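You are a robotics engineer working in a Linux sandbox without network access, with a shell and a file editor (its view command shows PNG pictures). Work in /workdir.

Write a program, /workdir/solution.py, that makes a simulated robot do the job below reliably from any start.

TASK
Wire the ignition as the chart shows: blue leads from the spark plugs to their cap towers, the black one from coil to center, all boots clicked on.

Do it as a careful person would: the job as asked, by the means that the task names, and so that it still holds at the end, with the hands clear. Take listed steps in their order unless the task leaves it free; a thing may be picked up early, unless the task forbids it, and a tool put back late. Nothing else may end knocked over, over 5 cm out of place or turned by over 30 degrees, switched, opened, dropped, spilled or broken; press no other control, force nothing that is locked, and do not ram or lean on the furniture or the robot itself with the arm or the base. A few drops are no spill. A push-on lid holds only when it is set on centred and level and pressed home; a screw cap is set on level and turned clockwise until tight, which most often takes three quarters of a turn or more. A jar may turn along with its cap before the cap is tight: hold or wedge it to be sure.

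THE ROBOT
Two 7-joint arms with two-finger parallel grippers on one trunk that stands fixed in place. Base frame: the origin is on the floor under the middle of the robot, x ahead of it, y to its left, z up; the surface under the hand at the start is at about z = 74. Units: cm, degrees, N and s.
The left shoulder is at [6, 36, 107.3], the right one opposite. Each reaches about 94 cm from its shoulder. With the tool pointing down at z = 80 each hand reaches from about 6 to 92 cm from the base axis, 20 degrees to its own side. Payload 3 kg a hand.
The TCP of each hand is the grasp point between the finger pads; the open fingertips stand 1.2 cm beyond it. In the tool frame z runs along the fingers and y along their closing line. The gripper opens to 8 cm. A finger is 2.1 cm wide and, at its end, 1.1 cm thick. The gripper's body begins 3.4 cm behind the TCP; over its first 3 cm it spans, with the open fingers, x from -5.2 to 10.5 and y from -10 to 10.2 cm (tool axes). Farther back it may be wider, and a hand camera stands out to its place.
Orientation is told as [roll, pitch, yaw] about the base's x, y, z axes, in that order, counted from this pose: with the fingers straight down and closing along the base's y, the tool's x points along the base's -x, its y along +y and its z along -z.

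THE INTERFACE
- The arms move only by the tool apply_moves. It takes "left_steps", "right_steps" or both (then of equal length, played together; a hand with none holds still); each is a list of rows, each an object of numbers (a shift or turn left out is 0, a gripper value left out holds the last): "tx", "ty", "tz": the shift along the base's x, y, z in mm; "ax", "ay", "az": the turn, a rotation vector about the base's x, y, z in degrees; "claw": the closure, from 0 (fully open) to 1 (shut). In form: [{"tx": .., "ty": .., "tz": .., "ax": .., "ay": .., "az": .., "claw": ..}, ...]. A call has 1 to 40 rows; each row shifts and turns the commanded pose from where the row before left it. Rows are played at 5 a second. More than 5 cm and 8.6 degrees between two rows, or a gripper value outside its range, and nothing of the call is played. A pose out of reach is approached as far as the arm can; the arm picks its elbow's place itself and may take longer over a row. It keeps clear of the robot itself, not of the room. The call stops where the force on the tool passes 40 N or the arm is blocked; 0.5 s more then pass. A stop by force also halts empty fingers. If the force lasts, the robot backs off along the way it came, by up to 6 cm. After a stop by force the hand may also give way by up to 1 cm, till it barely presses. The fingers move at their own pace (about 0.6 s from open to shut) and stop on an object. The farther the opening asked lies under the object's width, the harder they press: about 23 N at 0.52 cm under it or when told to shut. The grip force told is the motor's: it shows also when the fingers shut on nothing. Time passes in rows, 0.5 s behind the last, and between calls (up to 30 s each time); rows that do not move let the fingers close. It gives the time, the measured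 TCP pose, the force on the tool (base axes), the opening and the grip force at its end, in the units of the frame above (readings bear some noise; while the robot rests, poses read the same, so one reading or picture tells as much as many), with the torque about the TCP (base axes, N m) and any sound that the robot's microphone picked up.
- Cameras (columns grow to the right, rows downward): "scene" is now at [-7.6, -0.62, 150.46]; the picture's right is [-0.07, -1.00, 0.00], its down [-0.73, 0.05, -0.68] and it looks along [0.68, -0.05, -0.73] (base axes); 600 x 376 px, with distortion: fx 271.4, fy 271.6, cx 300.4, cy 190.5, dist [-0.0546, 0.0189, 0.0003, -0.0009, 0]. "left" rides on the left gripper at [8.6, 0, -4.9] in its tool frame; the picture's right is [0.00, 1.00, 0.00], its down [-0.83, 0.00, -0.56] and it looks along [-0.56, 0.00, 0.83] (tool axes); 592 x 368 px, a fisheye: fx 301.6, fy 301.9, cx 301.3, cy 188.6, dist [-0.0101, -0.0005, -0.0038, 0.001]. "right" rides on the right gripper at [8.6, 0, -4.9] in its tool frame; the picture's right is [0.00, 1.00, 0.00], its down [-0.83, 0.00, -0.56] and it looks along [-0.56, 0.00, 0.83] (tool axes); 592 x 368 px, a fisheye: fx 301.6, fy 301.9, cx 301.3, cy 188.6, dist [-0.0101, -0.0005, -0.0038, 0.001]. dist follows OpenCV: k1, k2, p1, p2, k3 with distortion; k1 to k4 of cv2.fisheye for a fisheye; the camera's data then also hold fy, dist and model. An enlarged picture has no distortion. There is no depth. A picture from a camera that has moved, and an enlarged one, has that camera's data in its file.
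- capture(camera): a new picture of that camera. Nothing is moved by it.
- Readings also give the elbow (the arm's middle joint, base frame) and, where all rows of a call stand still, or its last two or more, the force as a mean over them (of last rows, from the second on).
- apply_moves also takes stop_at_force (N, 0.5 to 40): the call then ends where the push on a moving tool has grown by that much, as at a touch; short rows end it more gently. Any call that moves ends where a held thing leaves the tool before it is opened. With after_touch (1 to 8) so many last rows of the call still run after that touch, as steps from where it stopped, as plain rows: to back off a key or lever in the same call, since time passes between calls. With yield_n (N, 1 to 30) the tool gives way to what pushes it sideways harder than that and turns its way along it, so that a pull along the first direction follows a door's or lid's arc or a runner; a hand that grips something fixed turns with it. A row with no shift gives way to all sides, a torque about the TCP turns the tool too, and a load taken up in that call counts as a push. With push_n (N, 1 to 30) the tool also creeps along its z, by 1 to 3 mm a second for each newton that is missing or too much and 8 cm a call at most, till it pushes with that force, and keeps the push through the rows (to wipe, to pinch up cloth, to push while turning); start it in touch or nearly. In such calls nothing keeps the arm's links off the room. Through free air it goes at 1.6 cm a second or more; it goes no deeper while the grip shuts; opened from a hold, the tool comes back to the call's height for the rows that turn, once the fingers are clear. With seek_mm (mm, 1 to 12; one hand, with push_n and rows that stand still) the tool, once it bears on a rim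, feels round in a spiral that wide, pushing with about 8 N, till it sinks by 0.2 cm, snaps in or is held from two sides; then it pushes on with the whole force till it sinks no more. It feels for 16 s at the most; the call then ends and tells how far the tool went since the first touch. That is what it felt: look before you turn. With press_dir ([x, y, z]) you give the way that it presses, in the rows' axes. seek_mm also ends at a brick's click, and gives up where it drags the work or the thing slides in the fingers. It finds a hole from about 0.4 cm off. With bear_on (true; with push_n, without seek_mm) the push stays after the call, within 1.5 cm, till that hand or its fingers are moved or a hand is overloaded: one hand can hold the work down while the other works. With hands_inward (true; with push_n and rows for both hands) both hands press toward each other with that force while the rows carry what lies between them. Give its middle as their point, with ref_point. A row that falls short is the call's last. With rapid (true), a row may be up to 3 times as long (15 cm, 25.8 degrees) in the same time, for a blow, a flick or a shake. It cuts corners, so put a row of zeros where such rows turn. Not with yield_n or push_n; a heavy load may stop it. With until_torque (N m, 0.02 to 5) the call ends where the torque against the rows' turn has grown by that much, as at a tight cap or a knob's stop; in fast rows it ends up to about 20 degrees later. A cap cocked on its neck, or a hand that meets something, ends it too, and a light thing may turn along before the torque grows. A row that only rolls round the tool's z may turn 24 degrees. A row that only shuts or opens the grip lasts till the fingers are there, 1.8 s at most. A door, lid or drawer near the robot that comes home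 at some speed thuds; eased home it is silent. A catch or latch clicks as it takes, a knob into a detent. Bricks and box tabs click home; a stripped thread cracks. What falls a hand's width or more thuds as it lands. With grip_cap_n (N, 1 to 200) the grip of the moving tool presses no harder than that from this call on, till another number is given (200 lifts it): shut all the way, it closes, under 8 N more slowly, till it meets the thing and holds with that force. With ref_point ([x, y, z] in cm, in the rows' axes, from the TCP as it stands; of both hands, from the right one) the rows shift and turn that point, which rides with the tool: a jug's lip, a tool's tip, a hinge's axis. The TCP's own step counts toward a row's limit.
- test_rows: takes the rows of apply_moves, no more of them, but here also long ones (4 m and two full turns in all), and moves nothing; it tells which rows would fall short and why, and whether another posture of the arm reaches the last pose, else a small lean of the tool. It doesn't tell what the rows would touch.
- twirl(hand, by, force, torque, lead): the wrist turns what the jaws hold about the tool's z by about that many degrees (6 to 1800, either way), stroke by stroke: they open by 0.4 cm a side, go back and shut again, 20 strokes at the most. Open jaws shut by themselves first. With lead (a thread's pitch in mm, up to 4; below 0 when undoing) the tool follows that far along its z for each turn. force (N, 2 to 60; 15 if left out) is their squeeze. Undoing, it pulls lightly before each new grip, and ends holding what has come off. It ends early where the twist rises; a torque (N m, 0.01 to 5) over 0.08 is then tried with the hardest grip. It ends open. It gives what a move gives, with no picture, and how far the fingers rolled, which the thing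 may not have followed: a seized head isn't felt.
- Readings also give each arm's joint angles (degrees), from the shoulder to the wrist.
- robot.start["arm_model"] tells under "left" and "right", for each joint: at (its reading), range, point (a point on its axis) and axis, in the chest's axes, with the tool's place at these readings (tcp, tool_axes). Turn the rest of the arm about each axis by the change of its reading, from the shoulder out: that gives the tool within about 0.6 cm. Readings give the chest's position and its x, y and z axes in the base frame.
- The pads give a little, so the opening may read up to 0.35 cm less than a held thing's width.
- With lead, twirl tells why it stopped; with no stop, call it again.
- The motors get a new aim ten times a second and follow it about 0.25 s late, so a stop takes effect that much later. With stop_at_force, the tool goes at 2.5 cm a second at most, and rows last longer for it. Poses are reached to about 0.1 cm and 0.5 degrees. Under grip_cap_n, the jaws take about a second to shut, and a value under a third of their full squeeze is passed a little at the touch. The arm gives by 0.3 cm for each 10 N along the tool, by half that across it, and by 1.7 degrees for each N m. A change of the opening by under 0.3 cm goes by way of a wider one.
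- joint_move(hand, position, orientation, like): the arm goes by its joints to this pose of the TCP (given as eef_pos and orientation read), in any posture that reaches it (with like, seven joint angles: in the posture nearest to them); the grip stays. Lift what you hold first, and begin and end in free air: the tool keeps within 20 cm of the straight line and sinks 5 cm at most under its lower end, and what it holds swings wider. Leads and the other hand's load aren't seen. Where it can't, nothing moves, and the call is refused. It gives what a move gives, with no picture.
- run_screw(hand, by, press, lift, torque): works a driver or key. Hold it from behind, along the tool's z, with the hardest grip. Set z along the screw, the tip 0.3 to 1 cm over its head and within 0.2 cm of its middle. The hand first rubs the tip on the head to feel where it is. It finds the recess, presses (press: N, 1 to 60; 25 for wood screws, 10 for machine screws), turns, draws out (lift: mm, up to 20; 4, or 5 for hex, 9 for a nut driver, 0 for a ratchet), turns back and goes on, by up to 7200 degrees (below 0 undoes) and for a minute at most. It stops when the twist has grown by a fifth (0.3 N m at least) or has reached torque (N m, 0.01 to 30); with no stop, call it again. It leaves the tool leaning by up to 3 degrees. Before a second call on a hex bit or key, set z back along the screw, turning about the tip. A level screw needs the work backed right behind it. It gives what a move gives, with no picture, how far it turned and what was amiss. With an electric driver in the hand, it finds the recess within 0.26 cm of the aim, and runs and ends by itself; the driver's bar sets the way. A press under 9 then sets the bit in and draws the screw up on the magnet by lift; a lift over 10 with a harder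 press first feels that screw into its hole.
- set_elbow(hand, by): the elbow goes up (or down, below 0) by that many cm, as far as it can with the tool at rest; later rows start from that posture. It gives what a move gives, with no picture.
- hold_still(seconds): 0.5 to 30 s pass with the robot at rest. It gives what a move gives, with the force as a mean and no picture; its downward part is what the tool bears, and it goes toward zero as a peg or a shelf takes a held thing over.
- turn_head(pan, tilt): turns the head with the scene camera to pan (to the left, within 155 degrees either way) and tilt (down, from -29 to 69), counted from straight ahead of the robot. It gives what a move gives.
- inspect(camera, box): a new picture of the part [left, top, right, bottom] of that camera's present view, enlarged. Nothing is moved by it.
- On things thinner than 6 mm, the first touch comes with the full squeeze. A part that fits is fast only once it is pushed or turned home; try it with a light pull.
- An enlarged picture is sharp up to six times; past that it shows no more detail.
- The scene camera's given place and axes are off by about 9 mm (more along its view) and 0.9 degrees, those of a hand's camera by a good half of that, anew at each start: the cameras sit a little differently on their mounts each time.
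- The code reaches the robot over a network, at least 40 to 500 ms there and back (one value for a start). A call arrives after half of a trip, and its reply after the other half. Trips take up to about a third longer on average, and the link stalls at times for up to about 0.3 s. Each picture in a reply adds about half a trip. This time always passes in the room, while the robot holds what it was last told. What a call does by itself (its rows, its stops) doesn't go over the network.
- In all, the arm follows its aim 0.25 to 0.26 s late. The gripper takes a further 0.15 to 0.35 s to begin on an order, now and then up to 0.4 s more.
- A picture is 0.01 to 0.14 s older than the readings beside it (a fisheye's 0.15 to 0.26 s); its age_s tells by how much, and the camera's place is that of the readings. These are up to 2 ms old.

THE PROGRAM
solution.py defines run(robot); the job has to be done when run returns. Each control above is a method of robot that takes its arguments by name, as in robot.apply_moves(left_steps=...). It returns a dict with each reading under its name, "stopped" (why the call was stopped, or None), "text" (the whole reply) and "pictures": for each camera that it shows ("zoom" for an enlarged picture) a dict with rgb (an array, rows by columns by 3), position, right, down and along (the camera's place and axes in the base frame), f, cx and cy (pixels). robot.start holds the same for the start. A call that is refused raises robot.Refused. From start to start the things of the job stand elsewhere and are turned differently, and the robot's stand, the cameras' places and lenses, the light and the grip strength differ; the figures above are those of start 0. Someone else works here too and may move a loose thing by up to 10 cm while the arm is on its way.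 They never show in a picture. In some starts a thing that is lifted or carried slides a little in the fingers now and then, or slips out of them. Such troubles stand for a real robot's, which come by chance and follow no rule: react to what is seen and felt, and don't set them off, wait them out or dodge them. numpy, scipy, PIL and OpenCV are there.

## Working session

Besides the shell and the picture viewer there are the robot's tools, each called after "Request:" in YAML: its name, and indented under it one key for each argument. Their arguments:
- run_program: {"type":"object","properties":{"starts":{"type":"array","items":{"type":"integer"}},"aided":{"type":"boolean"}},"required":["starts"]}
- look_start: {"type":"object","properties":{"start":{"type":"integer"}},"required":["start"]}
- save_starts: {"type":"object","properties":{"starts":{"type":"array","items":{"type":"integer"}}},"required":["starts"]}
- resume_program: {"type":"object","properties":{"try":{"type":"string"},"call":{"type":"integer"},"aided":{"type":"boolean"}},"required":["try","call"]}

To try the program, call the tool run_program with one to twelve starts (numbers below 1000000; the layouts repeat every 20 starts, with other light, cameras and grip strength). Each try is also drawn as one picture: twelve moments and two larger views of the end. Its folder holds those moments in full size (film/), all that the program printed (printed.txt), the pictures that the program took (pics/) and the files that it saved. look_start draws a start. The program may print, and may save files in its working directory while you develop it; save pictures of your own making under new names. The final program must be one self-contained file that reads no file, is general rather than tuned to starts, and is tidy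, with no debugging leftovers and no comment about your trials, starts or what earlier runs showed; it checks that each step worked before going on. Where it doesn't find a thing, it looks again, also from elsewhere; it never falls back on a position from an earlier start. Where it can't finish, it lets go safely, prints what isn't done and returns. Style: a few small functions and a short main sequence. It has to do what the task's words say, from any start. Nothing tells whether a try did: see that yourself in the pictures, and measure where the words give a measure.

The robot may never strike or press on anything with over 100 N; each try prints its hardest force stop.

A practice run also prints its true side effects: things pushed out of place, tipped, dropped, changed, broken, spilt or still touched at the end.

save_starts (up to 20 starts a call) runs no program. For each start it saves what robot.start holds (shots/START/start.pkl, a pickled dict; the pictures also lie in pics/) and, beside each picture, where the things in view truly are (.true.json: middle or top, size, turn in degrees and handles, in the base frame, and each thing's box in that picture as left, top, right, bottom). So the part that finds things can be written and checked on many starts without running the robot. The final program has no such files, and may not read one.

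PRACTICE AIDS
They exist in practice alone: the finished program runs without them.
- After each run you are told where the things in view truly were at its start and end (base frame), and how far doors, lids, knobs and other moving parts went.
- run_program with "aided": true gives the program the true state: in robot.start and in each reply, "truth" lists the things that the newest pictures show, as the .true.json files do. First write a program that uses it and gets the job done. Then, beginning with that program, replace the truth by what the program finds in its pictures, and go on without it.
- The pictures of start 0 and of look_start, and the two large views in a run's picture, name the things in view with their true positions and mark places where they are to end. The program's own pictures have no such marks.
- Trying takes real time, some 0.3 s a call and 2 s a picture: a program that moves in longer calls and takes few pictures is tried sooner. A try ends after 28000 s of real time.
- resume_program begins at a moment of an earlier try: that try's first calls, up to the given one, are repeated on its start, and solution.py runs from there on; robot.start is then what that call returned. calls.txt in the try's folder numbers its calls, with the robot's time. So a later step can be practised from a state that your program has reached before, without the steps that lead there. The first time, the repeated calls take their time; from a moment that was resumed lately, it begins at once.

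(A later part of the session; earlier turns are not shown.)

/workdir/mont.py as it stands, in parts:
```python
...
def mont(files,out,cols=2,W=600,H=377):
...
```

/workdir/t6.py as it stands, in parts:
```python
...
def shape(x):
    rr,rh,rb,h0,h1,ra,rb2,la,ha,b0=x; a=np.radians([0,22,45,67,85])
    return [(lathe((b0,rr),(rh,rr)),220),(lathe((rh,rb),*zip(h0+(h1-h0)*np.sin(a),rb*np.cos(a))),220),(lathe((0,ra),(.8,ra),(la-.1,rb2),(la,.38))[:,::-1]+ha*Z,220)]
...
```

View /workdir/runs/030_start141/film.png

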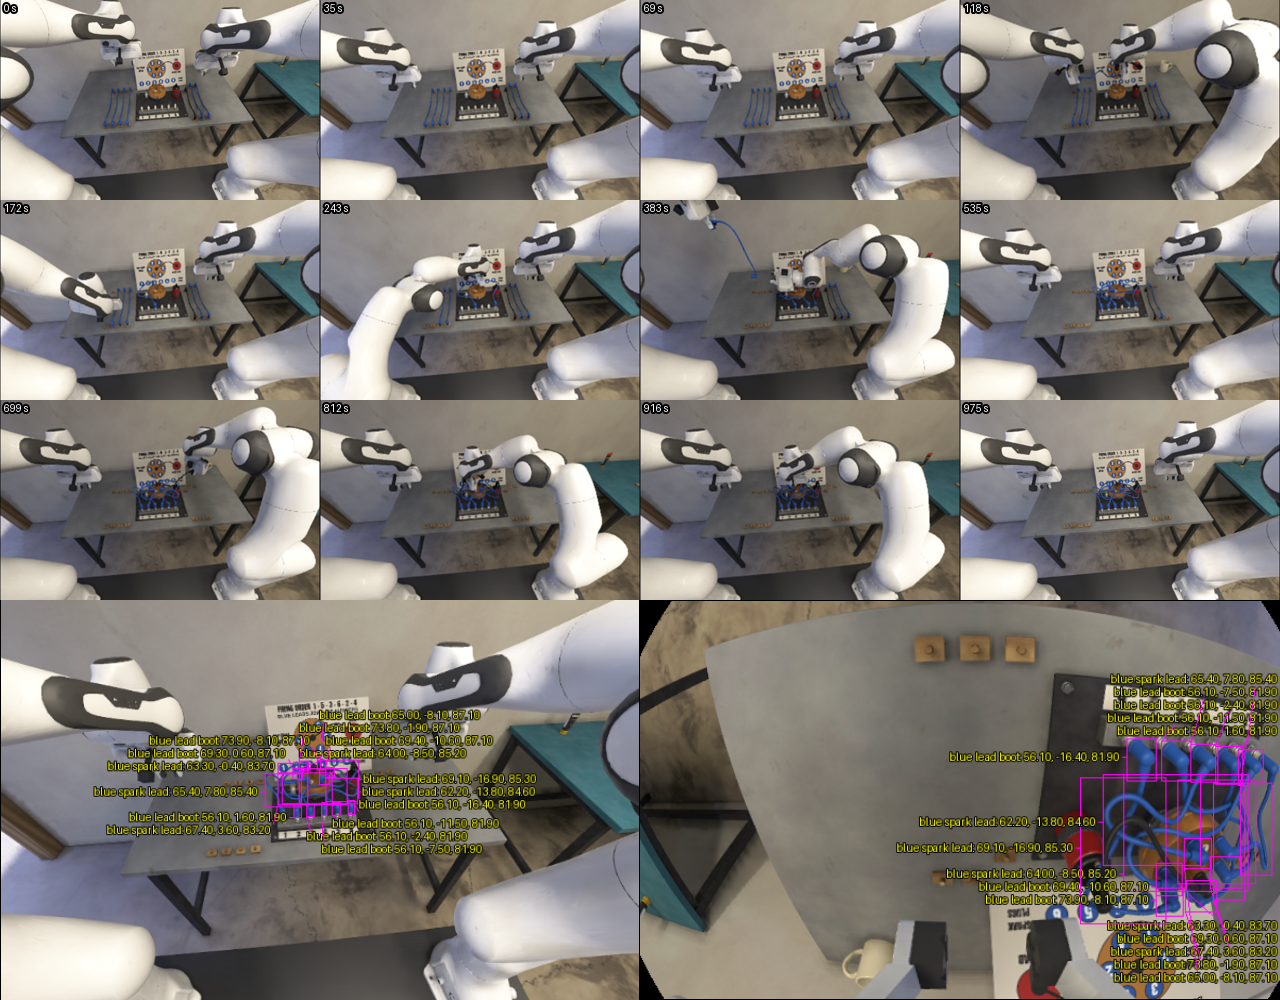

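Request:
run_program:
  starts: [2010,2111,2212,2313,2414,2515,2616,2717,2818,2919,3000,3106]

```text
start 2010: the program ran to its end; ended at 727 s after 505 calls; force stops 0; side effects: none; picture: runs/031_start2010/film.png
truly, at the start (base frame, cm): blue spark lead middle [64.0, 16.5, 75.6]; blue lead boot middle [80.4, 16.5, 76.3], turned 180.0 degrees; blue lead boot middle [47.6, 16.5, 76.3], turned 0.0 degrees; blue spark lead middle [64.0, 21.3, 75.6]; blue lead boot middle [80.4, 21.3, 76.3], turned 180.0 degrees; blue lead boot middle [47.6, 21.3, 76.3], turned 0.0 degrees; blue spark lead middle [64.0, 26.1, 75.6]; blue lead boot middle [80.4, 26.1, 76.3], turned 180.0 degrees; blue lead boot middle [47.6, 26.1, 76.3], turned 0.0 degrees; blue spark lead middle [64.0, 30.9, 75.6]; blue lead boot middle [80.4, 30.9, 76.3], turned 180.0 degrees; blue lead boot middle [47.6, 30.9, 76.3], turned 0.0 degrees; blue spark lead middle [64.0, -33.8, 75.6]; blue lead boot middle [80.4, -33.8, 76.3], turned 180.0 degrees; blue lead boot middle [47.6, -33.8, 76.3], turned 0.0 degrees; blue spark lead middle [64.0, -38.6, 75.6]
truly, at the end (base frame, cm): blue spark lead middle [63.5, -8.6, 84.2]; blue lead boot middle [56.0, 1.7, 82.0], turned -21.0 degrees; blue lead boot middle [69.4, -10.6, 87.1], turned -104.0 degrees; blue spark lead middle [63.1, -0.5, 83.8]; blue lead boot middle [69.3, 0.6, 87.1], turned 106.0 degrees; blue lead boot middle [56.0, -11.5, 81.9], turned 33.0 degrees; blue spark lead middle [69.0, -16.8, 85.3]; blue lead boot middle [56.1, -16.4, 81.9], turned 11.0 degrees; blue lead boot middle [73.9, -8.1, 87.1], turned -79.0 degrees; blue spark lead middle [67.5, 3.5, 83.9]; blue lead boot middle [73.8, -1.9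, 87.1], turned 96.0 degrees; blue lead boot middle [56.1, -2.5, 81.9], turned 20.0 degrees; blue spark lead middle [62.6, -14.1, 84.5]; blue lead boot middle [65.0, -8.1, 87.1], turned -104.0 degrees; blue lead boot middle [56.0, -7.5, 82.0], turned -22.0 degrees; blue spark lead middle [65.5, 7.6, 84.5]
All seven leads are clicked on.

start 2111: the program ran to its end; ended at 1121 s after 627 calls; force stops 0; side effects: none; picture: runs/031_start2111/film.png
truly, at the start (base frame, cm): blue spark lead middle [64.0, 16.5, 75.6]; blue lead boot middle [80.4, 16.5, 76.3], turned 180.0 degrees; blue lead boot middle [47.6, 16.5, 76.3], turned 0.0 degrees; blue spark lead middle [64.0, 21.3, 75.6]; blue lead boot middle [80.4, 21.3, 76.3], turned 180.0 degrees; blue lead boot middle [47.6, 21.3, 76.3], turned 0.0 degrees; blue spark lead middle [64.0, 26.1, 75.6]; blue lead boot middle [80.4, 26.1, 76.3], turned 180.0 degrees; blue lead boot middle [47.6, 26.1, 76.3], turned 0.0 degrees; blue spark lead middle [64.0, 30.9, 75.6]; blue lead boot middle [80.4, 30.9, 76.3], turned 180.0 degrees; blue lead boot middle [47.6, 30.9, 76.3], turned 0.0 degrees; blue spark lead middle [64.0, -33.8, 75.6]; blue lead boot middle [80.4, -33.8, 76.3], turned 180.0 degrees; blue lead boot middle [47.6, -33.8, 76.3], turned 0.0 degrees; blue spark lead middle [64.0, -38.6, 75.6]
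truly, at the end (base frame, cm): blue spark lead middle [63.5, -9.1, 84.3]; blue lead boot middle [56.1, 1.6, 81.9], turned -27.0 degrees; blue lead boot middle [69.4, -10.6, 87.1], turned -103.0 degrees; blue spark lead middle [63.6, -1.3, 85.0]; blue lead boot middle [69.3, 0.6, 87.1], turned 105.0 degrees; blue lead boot middle [56.1, -11.6, 81.9], turned 32.0 degrees; blue spark lead middle [69.1, -17.1, 85.0]; blue lead boot middle [56.1, -16.4, 81.9], turned 7.0 degrees; blue lead boot middle [73.9, -8.1, 87.1], turned -79.0 degrees; blue spark lead middle [67.3, 3.7, 83.4]; blue lead boot middle [56.1, -2.5, 81.9], turned 24.0 degrees; blue lead boot middle [73.7, -1.9, 87.1], turned 99.0 degrees; blue spark lead middle [61.2, -13.6, 84.9]; blue lead boot middle [65.0, -8.1, 87.1], turned -104.0 degrees; blue lead boot middle [56.1, -7.5, 81.9], turned -22.0 degrees; blue spark lead middle [65.4, 7.8, 84.7]
lead 3: the left hand lost its boot
lead 3: the left hand needs a better grip
lead 1: the right hand needs a better grip
All seven leads are clicked on.

start 2212: the program ran to its end; ended at 753 s after 505 calls; force stops 0; side effects: none; picture: runs/031_start2212/film.png
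truly, at the start (base frame, cm): blue spark lead middle [64.0, 16.5, 75.6]; blue lead boot middle [80.4, 16.5, 76.3], turned 180.0 degrees; blue lead boot middle [47.6, 16.5, 76.3], turned 0.0 degrees; blue spark lead middle [64.0, 21.3, 75.6]; blue lead boot middle [80.4, 21.3, 76.3], turned 180.0 degrees; blue lead boot middle [47.6, 21.3, 76.3], turned 0.0 degrees; blue spark lead middle [64.0, 26.1, 75.6]; blue lead boot middle [80.4, 26.1, 76.3], turned 180.0 degrees; blue lead boot middle [47.6, 26.1, 76.3], turned 0.0 degrees; blue spark lead middle [64.0, 30.9, 75.6]; blue lead boot middle [80.4, 30.9, 76.3], turned 180.0 degrees; blue lead boot middle [47.6, 30.9, 76.3], turned 0.0 degrees; blue spark lead middle [64.0, -33.8, 75.6]; blue lead boot middle [80.4, -33.8, 76.3], turned 180.0 degrees; blue lead boot middle [47.6, -33.8, 76.3], turned 0.0 degrees; blue spark lead middle [64.0, -38.6, 75.6]
truly, at the end (base frame, cm): blue spark lead middle [63.4, -9.2, 84.0]; blue lead boot middle [56.0, 1.6, 82.0], turned -27.0 degrees; blue lead boot middle [69.3, -10.6, 87.1], turned -105.0 degrees; blue spark lead middle [63.3, -0.3, 83.6]; blue lead boot middle [69.3, 0.6, 87.1], turned 105.0 degrees; blue lead boot middle [56.0, -11.5, 81.9], turned 33.0 degrees; blue spark lead middle [69.1, -17.0, 85.0]; blue lead boot middle [56.1, -16.4, 82.0], turned 9.0 degrees; blue lead boot middle [74.0, -8.1, 87.1], turned -78.0 degrees; blue spark lead middle [67.3, 3.7, 83.3]; blue lead boot middle [73.8, -1.8, 87.1], turned 98.0 degrees; blue lead boot middle [56.1, -2.5, 81.9], turned 22.0 degrees; blue spark lead middle [63.1, -14.1, 84.4]; blue lead boot middle [65.0, -8.1, 87.1], turned -103.0 degrees; blue lead boot middle [56.0, -7.5, 82.0], turned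 -22.0 degrees; blue spark lead middle [65.3, 7.7, 85.6]
All seven leads are clicked on.

start 2313: the program ran to its end; ended at 738 s after 498 calls; force stops 0; side effects: none; picture: runs/031_start2313/film.png
truly, at the start (base frame, cm): blue spark lead middle [64.0, 16.5, 75.6]; blue lead boot middle [80.4, 16.5, 76.3], turned 180.0 degrees; blue lead boot middle [47.6, 16.5, 76.3], turned 0.0 degrees; blue spark lead middle [64.0, 21.3, 75.6]; blue lead boot middle [80.4, 21.3, 76.3], turned 180.0 degrees; blue lead boot middle [47.6, 21.3, 76.3], turned 0.0 degrees; blue spark lead middle [64.0, 26.1, 75.6]; blue lead boot middle [80.4, 26.1, 76.3], turned 180.0 degrees; blue lead boot middle [47.6, 26.1, 76.3], turned 0.0 degrees; blue spark lead middle [64.0, 30.9, 75.6]; blue lead boot middle [80.4, 30.9, 76.3], turned 180.0 degrees; blue lead boot middle [47.6, 30.9, 76.3], turned 0.0 degrees; blue spark lead middle [64.0, -33.8, 75.6]; blue lead boot middle [80.4, -33.8, 76.3], turned 180.0 degrees; blue lead boot middle [47.6, -33.8, 76.3], turned 0.0 degrees; blue spark lead middle [64.0, -38.6, 75.6]
truly, at the end (base frame, cm): blue spark lead middle [63.5, -8.7, 84.3]; blue lead boot middle [56.0, 1.7, 82.0], turned -22.0 degrees; blue lead boot middle [69.3, -10.6, 87.1], turned -105.0 degrees; blue spark lead middle [63.4, -0.6, 83.8]; blue lead boot middle [69.3, 0.6, 87.1], turned 104.0 degrees; blue lead boot middle [56.0, -11.6, 81.9], turned 33.0 degrees; blue spark lead middle [69.2, -16.8, 85.3]; blue lead boot middle [56.1, -16.4, 81.9], turned 10.0 degrees; blue lead boot middle [74.0, -8.1, 87.1], turned -78.0 degrees; blue spark lead middle [67.3, 3.6, 83.5]; blue lead boot middle [73.8, -1.9, 87.1], turned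 98.0 degrees; blue lead boot middle [56.1, -2.5, 81.9], turned 23.0 degrees; blue spark lead middle [61.8, -13.7, 84.8]; blue lead boot middle [65.0, -8.1, 87.1], turned -105.0 degrees; blue lead boot middle [56.0, -7.5, 81.9], turned -22.0 degrees; blue spark lead middle [65.2, 7.8, 85.7]
All seven leads are clicked on.

start 2414: the program ran to its end; ended at 744 s after 508 calls; force stops 0; side effects: none; picture: runs/031_start2414/film.png
truly, at the start (base frame, cm): blue spark lead middle [64.0, 16.5, 75.6]; blue lead boot middle [80.4, 16.5, 76.3], turned 180.0 degrees; blue lead boot middle [47.6, 16.5, 76.3], turned 0.0 degrees; blue spark lead middle [64.0, 21.3, 75.6]; blue lead boot middle [80.4, 21.3, 76.3], turned 180.0 degrees; blue lead boot middle [47.6, 21.3, 76.3], turned 0.0 degrees; blue spark lead middle [64.0, 26.1, 75.6]; blue lead boot middle [80.4, 26.1, 76.3], turned 180.0 degrees; blue lead boot middle [47.6, 26.1, 76.3], turned 0.0 degrees; blue spark lead middle [64.0, 30.9, 75.6]; blue lead boot middle [80.4, 30.9, 76.3], turned 180.0 degrees; blue lead boot middle [47.6, 30.9, 76.3], turned 0.0 degrees; blue spark lead middle [64.0, -33.8, 75.6]; blue lead boot middle [80.4, -33.8, 76.3], turned 180.0 degrees; blue lead boot middle [47.6, -33.8, 76.3], turned 0.0 degrees; blue spark lead middle [64.0, -38.6, 75.6]
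truly, at the end (base frame, cm): blue spark lead middle [63.8, -9.2, 84.8]; blue lead boot middle [56.0, 1.6, 82.0], turned -26.0 degrees; blue lead boot middle [69.4, -10.6, 87.2], turned -104.0 degrees; blue spark lead middle [63.7, -0.1, 84.1]; blue lead boot middle [69.3, 0.6, 87.1], turned 105.0 degrees; blue lead boot middle [56.0, -11.5, 82.0], turned 35.0 degrees; blue spark lead middle [69.1, -17.2, 84.9]; blue lead boot middle [56.1, -16.4, 81.9], turned 8.0 degrees; blue lead boot middle [73.9, -8.1, 87.1], turned -80.0 degrees; blue spark lead middle [67.4, 3.6, 83.9]; blue lead boot middle [73.8, -1.9, 87.1], turned 97.0 degrees; blue lead boot middle [56.1, -2.5, 81.9], turned 20.0 degrees; blue spark lead middle [61.0, -12.8, 85.3]; blue lead boot middle [65.1, -8.0, 87.2], turned -103.0 degrees; blue lead boot middle [56.0, -7.5, 82.1], turned -19.0 degrees; blue spark lead middle [65.4, 7.7, 84.9]
All seven leads are clicked on.

start 2515: the program ran to its end; ended at 883 s after 505 calls; force stops 0; side effects: none; picture: runs/031_start2515/film.png
truly, at the start (base frame, cm): blue spark lead middle [64.0, 16.5, 75.6]; blue lead boot middle [80.4, 16.5, 76.3], turned 180.0 degrees; blue lead boot middle [47.6, 16.5, 76.3], turned 0.0 degrees; blue spark lead middle [64.0, 21.3, 75.6]; blue lead boot middle [80.4, 21.3, 76.3], turned 180.0 degrees; blue lead boot middle [47.6, 21.3, 76.3], turned 0.0 degrees; blue spark lead middle [64.0, 26.1, 75.6]; blue lead boot middle [80.4, 26.1, 76.3], turned 180.0 degrees; blue lead boot middle [47.6, 26.1, 76.3], turned 0.0 degrees; blue spark lead middle [64.0, 30.9, 75.6]; blue lead boot middle [80.4, 30.9, 76.3], turned 180.0 degrees; blue lead boot middle [47.6, 30.9, 76.3],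 turned 0.0 degrees; blue spark lead middle [64.0, -33.8, 75.6]; blue lead boot middle [80.4, -33.8, 76.3], turned 180.0 degrees; blue lead boot middle [47.6, -33.8, 76.3], turned 0.0 degrees; blue spark lead middle [64.0, -38.6, 75.6]
truly, at the end (base frame, cm): blue spark lead middle [63.4, -8.9, 84.3]; blue lead boot middle [56.0, 1.6, 82.0], turned -24.0 degrees; blue lead boot middle [69.4, -10.6, 87.1], turned -104.0 degrees; blue spark lead middle [63.2, -0.4, 83.8]; blue lead boot middle [69.3, 0.6, 87.1], turned 105.0 degrees; blue lead boot middle [56.0, -11.5, 81.9], turned 33.0 degrees; blue spark lead middle [69.0, -17.0, 85.1]; blue lead boot middle [56.1, -16.4, 81.9], turned 9.0 degrees; blue lead boot middle [73.9, -8.1, 87.2], turned -80.0 degrees; blue spark lead middle [67.3, 3.5, 83.7]; blue lead boot middle [73.8, -1.9, 87.1], turned 97.0 degrees; blue lead boot middle [56.1, -2.5, 81.9], turned 20.0 degrees; blue spark lead middle [61.8, -13.4, 85.0]; blue lead boot middle [65.0, -8.1, 87.2], turned -105.0 degrees; blue lead boot middle [56.0, -7.5, 82.0], turned -20.0 degrees; blue spark lead middle [65.5, 7.6, 85.3]
All seven leads are clicked on.

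start 2616: the program ran to its end; ended at 745 s after 505 calls; force stops 0; side effects: none; picture: runs/031_start2616/film.png
truly, at the start (base frame, cm): blue spark lead middle [64.0, 16.5, 75.6]; blue lead boot middle [80.4, 16.5, 76.3], turned 180.0 degrees; blue lead boot middle [47.6, 16.5, 76.3], turned 0.0 degrees; blue spark lead middle [64.0, 21.3, 75.6]; blue lead boot middle [80.4, 21.3, 76.3], turned 180.0 degrees; blue lead boot middle [47.6, 21.3, 76.3], turned 0.0 degrees; blue spark lead middle [64.0, 26.1, 75.6]; blue lead boot middle [80.4, 26.1, 76.3], turned 180.0 degrees; blue lead boot middle [47.6, 26.1, 76.3], turned 0.0 degrees; blue spark lead middle [64.0, 30.9, 75.6]; blue lead boot middle [80.4, 30.9, 76.3], turned 180.0 degrees; blue lead boot middle [47.6, 30.9, 76.3], turned 0.0 degrees; blue spark lead middle [64.0, -33.8, 75.6]; blue lead boot middle [80.4, -33.8, 76.3], turned 180.0 degrees; blue lead boot middle [47.6, -33.8, 76.3], turned 0.0 degrees; blue spark lead middle [64.0, -38.6, 75.6]
truly, at the end (base frame, cm): blue spark lead middle [63.5, -8.8, 84.2]; blue lead boot middle [56.0, 1.6, 82.0], turned -24.0 degrees; blue lead boot middle [69.3, -10.6, 87.1], turned -105.0 degrees; blue spark lead middle [63.6, -0.6, 83.8]; blue lead boot middle [69.3, 0.6, 87.1], turned 105.0 degrees; blue lead boot middle [56.0, -11.5, 81.9], turned 33.0 degrees; blue spark lead middle [69.1, -16.8, 85.2]; blue lead boot middle [56.1, -16.4, 81.9], turned 8.0 degrees; blue lead boot middle [74.0, -8.2, 87.1], turned -79.0 degrees; blue spark lead middle [67.5, 3.5, 84.2]; blue lead boot middle [73.7, -1.9, 87.1], turned 102.0 degrees; blue lead boot middle [56.1, -2.5, 81.9], turned 21.0 degrees; blue spark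 lead middle [61.6, -13.5, 84.8]; blue lead boot middle [65.0, -8.1, 87.1], turned -105.0 degrees; blue lead boot middle [56.0, -7.5, 82.0], turned -21.0 degrees; blue spark lead middle [65.2, 7.9, 85.4]
All seven leads are clicked on.

start 2717: the program ran to its end; ended at 818 s after 506 calls; force stops 0; side effects: none; picture: runs/031_start2717/film.png
truly, at the start (base frame, cm): blue spark lead middle [64.0, 16.5, 75.6]; blue lead boot middle [80.4, 16.5, 76.3], turned 180.0 degrees; blue lead boot middle [47.6, 16.5, 76.3], turned 0.0 degrees; blue spark lead middle [64.0, 21.3, 75.6]; blue lead boot middle [80.4, 21.3, 76.3], turned 180.0 degrees; blue lead boot middle [47.6, 21.3, 76.3], turned 0.0 degrees; blue spark lead middle [64.0, 26.1, 75.6]; blue lead boot middle [80.4, 26.1, 76.3], turned 180.0 degrees; blue lead boot middle [47.6, 26.1, 76.3], turned 0.0 degrees; blue spark lead middle [64.0, 30.9, 75.6]; blue lead boot middle [80.4, 30.9, 76.3], turned 180.0 degrees; blue lead boot middle [47.6, 30.9, 76.3], turned 0.0 degrees; blue spark lead middle [64.0, -33.8, 75.6]; blue lead boot middle [80.4, -33.8, 76.3], turned 180.0 degrees; blue lead boot middle [47.6, -33.8, 76.3], turned 0.0 degrees; blue spark lead middle [64.0, -38.6, 75.6]
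truly, at the end (base frame, cm): blue spark lead middle [63.6, -8.8, 84.4]; blue lead boot middle [56.0, 1.6, 82.0], turned -25.0 degrees; blue lead boot middle [69.3, -10.6, 87.1], turned -105.0 degrees; blue spark lead middle [63.2, -0.5, 83.7]; blue lead boot middle [69.3, 0.6, 87.1], turned 105.0 degrees; blue lead boot middle [56.0, -11.6, 81.9], turned 30.0 degrees; blue spark lead middle [69.1, -16.8, 85.2]; blue lead boot middle [56.1, -16.4, 82.0], turned 8.0 degrees; blue lead boot middle [73.9, -8.1, 87.1], turned -79.0 degrees; blue spark lead middle [67.3, 3.5, 83.9]; blue lead boot middle [73.7, -1.9, 87.1], turned 100.0 degrees; blue lead boot middle [56.1, -2.5, 81.9], turned 20.0 degrees; blue spark lead middle [61.1, -13.1, 85.1]; blue lead boot middle [65.0, -8.1, 87.1], turned -104.0 degrees; blue lead boot middle [56.0, -7.5, 82.0], turned -21.0 degrees; blue spark lead middle [65.6, 7.6, 85.1]
All seven leads are clicked on.

start 2818: the program ran to its end; ended at 1109 s after 602 calls; force stops 0; side effects: none; picture: runs/031_start2818/film.png
truly, at the start (base frame, cm): blue spark lead middle [64.0, 16.5, 75.6]; blue lead boot middle [80.4, 16.5, 76.3], turned -180.0 degrees; blue lead boot middle [47.6, 16.5, 76.3], turned 0.0 degrees; blue spark lead middle [64.0, 21.3, 75.6]; blue lead boot middle [80.4, 21.3, 76.3], turned -180.0 degrees; blue lead boot middle [47.6, 21.3, 76.3], turned 0.0 degrees; blue spark lead middle [64.0, 26.1, 75.6]; blue lead boot middle [80.4, 26.1, 76.3], turned -180.0 degrees; blue lead boot middle [47.6, 26.1, 76.3], turned 0.0 degrees; blue spark lead middle [64.0, 30.9, 75.6]; blue lead boot middle [80.4, 30.9, 76.3], turned -180.0 degrees; blue lead boot middle [47.6, 30.9,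 76.3], turned 0.0 degrees; blue spark lead middle [64.0, -33.8, 75.6]; blue lead boot middle [80.4, -33.8, 76.3], turned -180.0 degrees; blue lead boot middle [47.6, -33.8, 76.3], turned 0.0 degrees; blue spark lead middle [64.0, -38.6, 75.6]
truly, at the end (base frame, cm): blue spark lead middle [63.7, -9.2, 83.9]; blue lead boot middle [69.3, -10.6, 87.1], turned -105.0 degrees; blue lead boot middle [56.0, 1.6, 81.9], turned -28.0 degrees; blue spark lead middle [63.5, -0.5, 83.8]; blue lead boot middle [69.3, 0.6, 87.1], turned 104.0 degrees; blue lead boot middle [56.0, -11.5, 81.9], turned 34.0 degrees; blue spark lead middle [69.1, -17.1, 85.0]; blue lead boot middle [56.1, -16.4, 81.9], turned 8.0 degrees; blue lead boot middle [73.9, -8.1, 87.1], turned -80.0 degrees; blue spark lead middle [67.5, 3.1, 83.3]; blue lead boot middle [73.8, -1.9, 87.1], turned 96.0 degrees; blue lead boot middle [56.1, -2.5, 81.9], turned 19.0 degrees; blue spark lead middle [61.6, -13.3, 84.8]; blue lead boot middle [65.0, -8.1, 87.1], turned -104.0 degrees; blue lead boot middle [56.1, -7.5, 81.9], turned -21.0 degrees; blue spark lead middle [62.4, 7.2, 86.4]
lead 2: the left hand lost its boot
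lead 2: the left hand needs a better grip
All seven leads are clicked on.

start 2919: the program ran to its end; ended at 715 s after 506 calls; force stops 0; side effects: none; picture: runs/031_start2919/film.png
truly, at the start (base frame, cm): blue spark lead middle [64.0, 16.5, 75.6]; blue lead boot middle [80.4, 16.5, 76.3], turned 180.0 degrees; blue lead boot middle [47.6, 16.5, 76.3], turned 0.0 degrees; blue spark lead middle [64.0, 21.3, 75.6]; blue lead boot middle [80.4, 21.3, 76.3], turned 180.0 degrees; blue lead boot middle [47.6, 21.3, 76.3], turned 0.0 degrees; blue spark lead middle [64.0, 26.1, 75.6]; blue lead boot middle [80.4, 26.1, 76.3], turned 180.0 degrees; blue lead boot middle [47.6, 26.1, 76.3], turned 0.0 degrees; blue spark lead middle [64.0, 30.9, 75.6]; blue lead boot middle [80.4, 30.9, 76.3], turned 180.0 degrees; blue lead boot middle [47.6, 30.9, 76.3], turned 0.0 degrees; blue spark lead middle [64.0, -33.8, 75.6]; blue lead boot middle [80.4, -33.8, 76.3], turned 180.0 degrees; blue lead boot middle [47.6, -33.8, 76.3], turned 0.0 degrees; blue spark lead middle [64.0, -38.6, 75.6]
truly, at the end (base frame, cm): blue spark lead middle [63.4, -9.1, 84.2]; blue lead boot middle [56.0, 1.6, 82.0], turned -28.0 degrees; blue lead boot middle [69.4, -10.6, 87.1], turned -104.0 degrees; blue spark lead middle [63.4, -0.5, 83.9]; blue lead boot middle [69.4, 0.5, 87.2], turned 105.0 degrees; blue lead boot middle [56.0, -11.5, 82.0], turned 34.0 degrees; blue spark lead middle [69.1, -17.1, 85.1]; blue lead boot middle [56.1, -16.4, 81.9], turned 9.0 degrees; blue lead boot middle [73.9, -8.1, 87.1], turned -80.0 degrees; blue spark lead middle [67.5, 3.5, 83.9]; blue lead boot middle [73.8, -1.9, 87.1], turned 95.0 degrees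; blue lead boot middle [56.1, -2.5, 81.9], turned 21.0 degrees; blue spark lead middle [62.3, -13.9, 84.7]; blue lead boot middle [65.0, -8.1, 87.1], turned -105.0 degrees; blue lead boot middle [56.0, -7.5, 82.0], turned -20.0 degrees; blue spark lead middle [65.3, 7.9, 84.9]
All seven leads are clicked on.

start 3000: the program ran to its end; ended at 828 s after 498 calls; force stops 0; side effects: none; picture: runs/031_start3000/film.png
truly, at the start (base frame, cm): blue spark lead middle [64.0, 16.5, 75.6]; blue lead boot middle [80.4, 16.5, 76.3], turned 180.0 degrees; blue lead boot middle [47.6, 16.5, 76.3], turned 0.0 degrees; blue spark lead middle [64.0, 21.3, 75.6]; blue lead boot middle [80.4, 21.3, 76.3], turned 180.0 degrees; blue lead boot middle [47.6, 21.3, 76.3], turned 0.0 degrees; blue spark lead middle [64.0, 26.1, 75.6]; blue lead boot middle [80.4, 26.1, 76.3], turned 180.0 degrees; blue lead boot middle [47.6, 26.1, 76.3], turned 0.0 degrees; blue spark lead middle [64.0, 30.9, 75.6]; blue lead boot middle [80.4, 30.9, 76.3], turned 180.0 degrees; blue lead boot middle [47.6, 30.9, 76.3], turned 0.0 degrees; blue spark lead middle [64.0, -33.8, 75.6]; blue lead boot middle [80.4, -33.8, 76.3], turned 180.0 degrees; blue lead boot middle [47.6, -33.8, 76.3], turned 0.0 degrees; blue spark lead middle [64.0, -38.6, 75.6]
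truly, at the end (base frame, cm): blue spark lead middle [63.7, -8.8, 84.4]; blue lead boot middle [56.0, 1.6, 82.0], turned -24.0 degrees; blue lead boot middle [69.3, -10.6, 87.1], turned -105.0 degrees; blue spark lead middle [63.2, -0.5, 83.8]; blue lead boot middle [69.3, 0.6, 87.1], turned 105.0 degrees; blue lead boot middle [56.0, -11.5, 81.9], turned 34.0 degrees; blue spark lead middle [69.0, -17.0, 85.0]; blue lead boot middle [56.1, -16.4, 81.9], turned 9.0 degrees; blue lead boot middle [73.9, -8.2, 87.1], turned -80.0 degrees; blue spark lead middle [67.2, 3.6, 83.7]; blue lead boot middle [73.8, -1.9, 87.1], turned 100.0 degrees; blue lead boot middle [56.1, -2.5, 81.9], turned 22.0 degrees; blue spark lead middle [61.5, -13.3, 85.1]; blue lead boot middle [65.1, -8.0, 87.2], turned -103.0 degrees; blue lead boot middle [56.0, -7.5, 82.0], turned -20.0 degrees; blue spark lead middle [65.1, 7.9, 86.0]
All seven leads are clicked on.

start 3106: the program ran to its end; ended at 837 s after 505 calls; force stops 0; side effects: none; picture: runs/031_start3106/film.png
truly, at the start (base frame, cm): blue spark lead middle [64.0, 16.5, 75.6]; blue lead boot middle [80.4, 16.5, 76.3], turned 180.0 degrees; blue lead boot middle [47.6, 16.5, 76.3], turned 0.0 degrees; blue spark lead middle [64.0, 21.3, 75.6]; blue lead boot middle [80.4, 21.3, 76.3], turned 180.0 degrees; blue lead boot middle [47.6, 21.3, 76.3], turned 0.0 degrees; blue spark lead middle [64.0, 26.1, 75.6]; blue lead boot middle [80.4, 26.1, 76.3], turned 180.0 degrees; blue lead boot middle [47.6, 26.1, 76.3], turned 0.0 degrees; blue spark lead middle [64.0, 30.9, 75.6]; blue lead boot middle [80.4, 30.9, 76.3], turned 180.0 degrees; blue lead boot middle [47.6, 30.9, 76.3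], turned 0.0 degrees; blue spark lead middle [64.0, -33.8, 75.6]; blue lead boot middle [80.4, -33.8, 76.3], turned 180.0 degrees; blue lead boot middle [47.6, -33.8, 76.3], turned 0.0 degrees; blue spark lead middle [64.0, -38.6, 75.6]
truly, at the end (base frame, cm): blue spark lead middle [63.4, -9.1, 84.2]; blue lead boot middle [56.0, 1.6, 82.0], turned -26.0 degrees; blue lead boot middle [69.4, -10.6, 87.1], turned -104.0 degrees; blue spark lead middle [63.2, -0.4, 83.8]; blue lead boot middle [69.3, 0.6, 87.1], turned 105.0 degrees; blue lead boot middle [56.0, -11.5, 81.9], turned 34.0 degrees; blue spark lead middle [69.1, -17.1, 85.1]; blue lead boot middle [56.1, -16.4, 81.9], turned 8.0 degrees; blue lead boot middle [74.0, -8.1, 87.1], turned -79.0 degrees; blue spark lead middle [67.5, 3.7, 83.4]; blue lead boot middle [73.8, -1.9, 87.1], turned 95.0 degrees; blue lead boot middle [56.1, -2.5, 81.9], turned 22.0 degrees; blue spark lead middle [61.8, -13.7, 84.8]; blue lead boot middle [65.0, -8.1, 87.1], turned -104.0 degrees; blue lead boot middle [56.0, -7.5, 82.0], turned -22.0 degrees; blue spark lead middle [65.4, 7.8, 84.4]
All seven leads are clicked on.
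```

```bash
cd /workdir && cat mont.py && for s in 2010 2111 2212 2313 2414 2515 2616 2717 2818 2919 3000 3106; do echo $s $(ls runs/031_start$s/pics/*_zoom.png | tail -3); done; ls runs/031_start2010 runs/031_start2010/film; tail -12 runs/031_start2010/calls.txt | cut -c1-200
```

```text
import sys, cv2, numpy as np, os
def mont(files,out,cols=2,W=600,H=377):
    ims=[]
    for f in files:
        im=cv2.imread(f) if isinstance(f,str) else f
        s=min(W/im.shape[1],H/im.shape[0])
        im=cv2.resize(im,None,fx=s,fy=s,interpolation=cv2.INTER_CUBIC if s>1 else cv2.INTER_AREA)
        c=np.zeros((H,W,3),np.uint8); c[:min(H,im.shape[0]),:min(W,im.shape[1])]=im[:H,:W]
        if isinstance(f,str): cv2.putText(c,os.path.basename(f)[:-4],(3,14),0,0.5,(0,255,255),1)
        ims.append(c)
    while len(ims)%cols: ims.append(ims[0]*0)
    cv2.imwrite(out,np.vstack([np.hstack(ims[i:i+cols]) for i in range(0,len(ims),cols)]))
if __name__=='__main__':
    a=sys.argv
    W=int(a[3]); mont(a[4:],a[1],int(a[2]),W,int(W*0.628))
2010 runs/031_start2010/pics/530_zoom.png runs/031_start2010/pics/539_zoom.png runs/031_start2010/pics/543_zoom.png
2111 runs/031_start2111/pics/610_zoom.png runs/031_start2111/pics/668_zoom.png runs/031_start2111/pics/672_zoom.png
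2212 runs/031_start2212/pics/530_zoom.png runs/031_start2212/pics/539_zoom.png runs/031_start2212/pics/543_zoom.png
2313 runs/031_start2313/pics/519_zoom.png runs/031_start2313/pics/531_zoom.png runs/031_start2313/pics/540_zoom.png
2414 runs/031_start2414/pics/531_zoom.png runs/031_start2414/pics/542_zoom.png runs/031_start2414/pics/546_zoom.png
2515 runs/031_start2515/pics/532_zoom.png runs/031_start2515/pics/541_zoom.png runs/031_start2515/pics/545_zoom.png
2616 runs/031_start2616/pics/531_zoom.png runs/031_start2616/pics/540_zoom.png runs/031_start2616/pics/544_zoom.png
2717 runs/031_start2717/pics/532_zoom.png runs/031_start2717/pics/542_zoom.png runs/031_start2717/pics/546_zoom.png
2818 runs/031_start2818/pics/583_zoom.png runs/031_start2818/pics/641_zoom.png runs/031_start2818/pics/645_zoom.png
2919 runs/031_start2919/pics/529_zoom.png runs/031_start2919/pics/539_zoom.png runs/031_start2919/pics/543_zoom.png
3000 runs/031_start3000/pics/519_zoom.png runs/031_start3000/pics/531_zoom.png runs/031_start3000/pics/540_zoom.png
3106 runs/031_start3106/pics/532_zoom.png runs/031_start3106/pics/541_zoom.png runs/031_start3106/pics/545_zoom.png
runs/031_start2010:
calls.txt
film
film.png
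pics
printed.txt
solution.py

runs/031_start2010/film:
00_0s.png
01_41s.png
02_81s.png
03_138s.png
04_214s.png
05_296s.png
06_380s.png
07_448s.png
08_535s.png
09_571s.png
10_659s.png
11_727s.png
494 716.7 s apply_moves
495 717.6 s joint_move
496 718.7 s hold_still
497 719.0 s capture
498 719.0 s inspect
499 721.2 s apply_moves
500 722.2 s hold_still
501 722.3 s capture
502 722.4 s inspect
503 723.2 s apply_moves
504 726.2 s apply_moves
505 727.0 s joint_move
```

```bash
cd /workdir && cat > endm.py <<'E'
import glob, cv2, numpy as np, sys
from mont import mont
run=sys.argv[1]; S=sys.argv[2:]
for k in range(0,len(S),4):
    ims=[]
    for s in S[k:k+4]:
        fs=sorted(glob.glob(f'runs/{run}_start{s}/pics/*_zoom.png'))
        for f in fs[-2:]:
            im=cv2.imread(f); im=cv2.resize(im,None,fx=500/im.shape[0],fy=500/im.shape[0],interpolation=cv2.INTER_CUBIC)
            cv2.putText(im,s+' '+f[-12:-9],(3,18),0,.6,(0,255,255),2); ims.append(im)
    mont(ims,f'end_{k//4}.jpg',4,500,500)
E
python3 endm.py 031 2010 2111 2212 2313 2414 2515 2616 2717 2818 2919 3000 3106; ls end_*.jpg
```

```text
end_0.jpg
end_1.jpg
end_2.jpg
```

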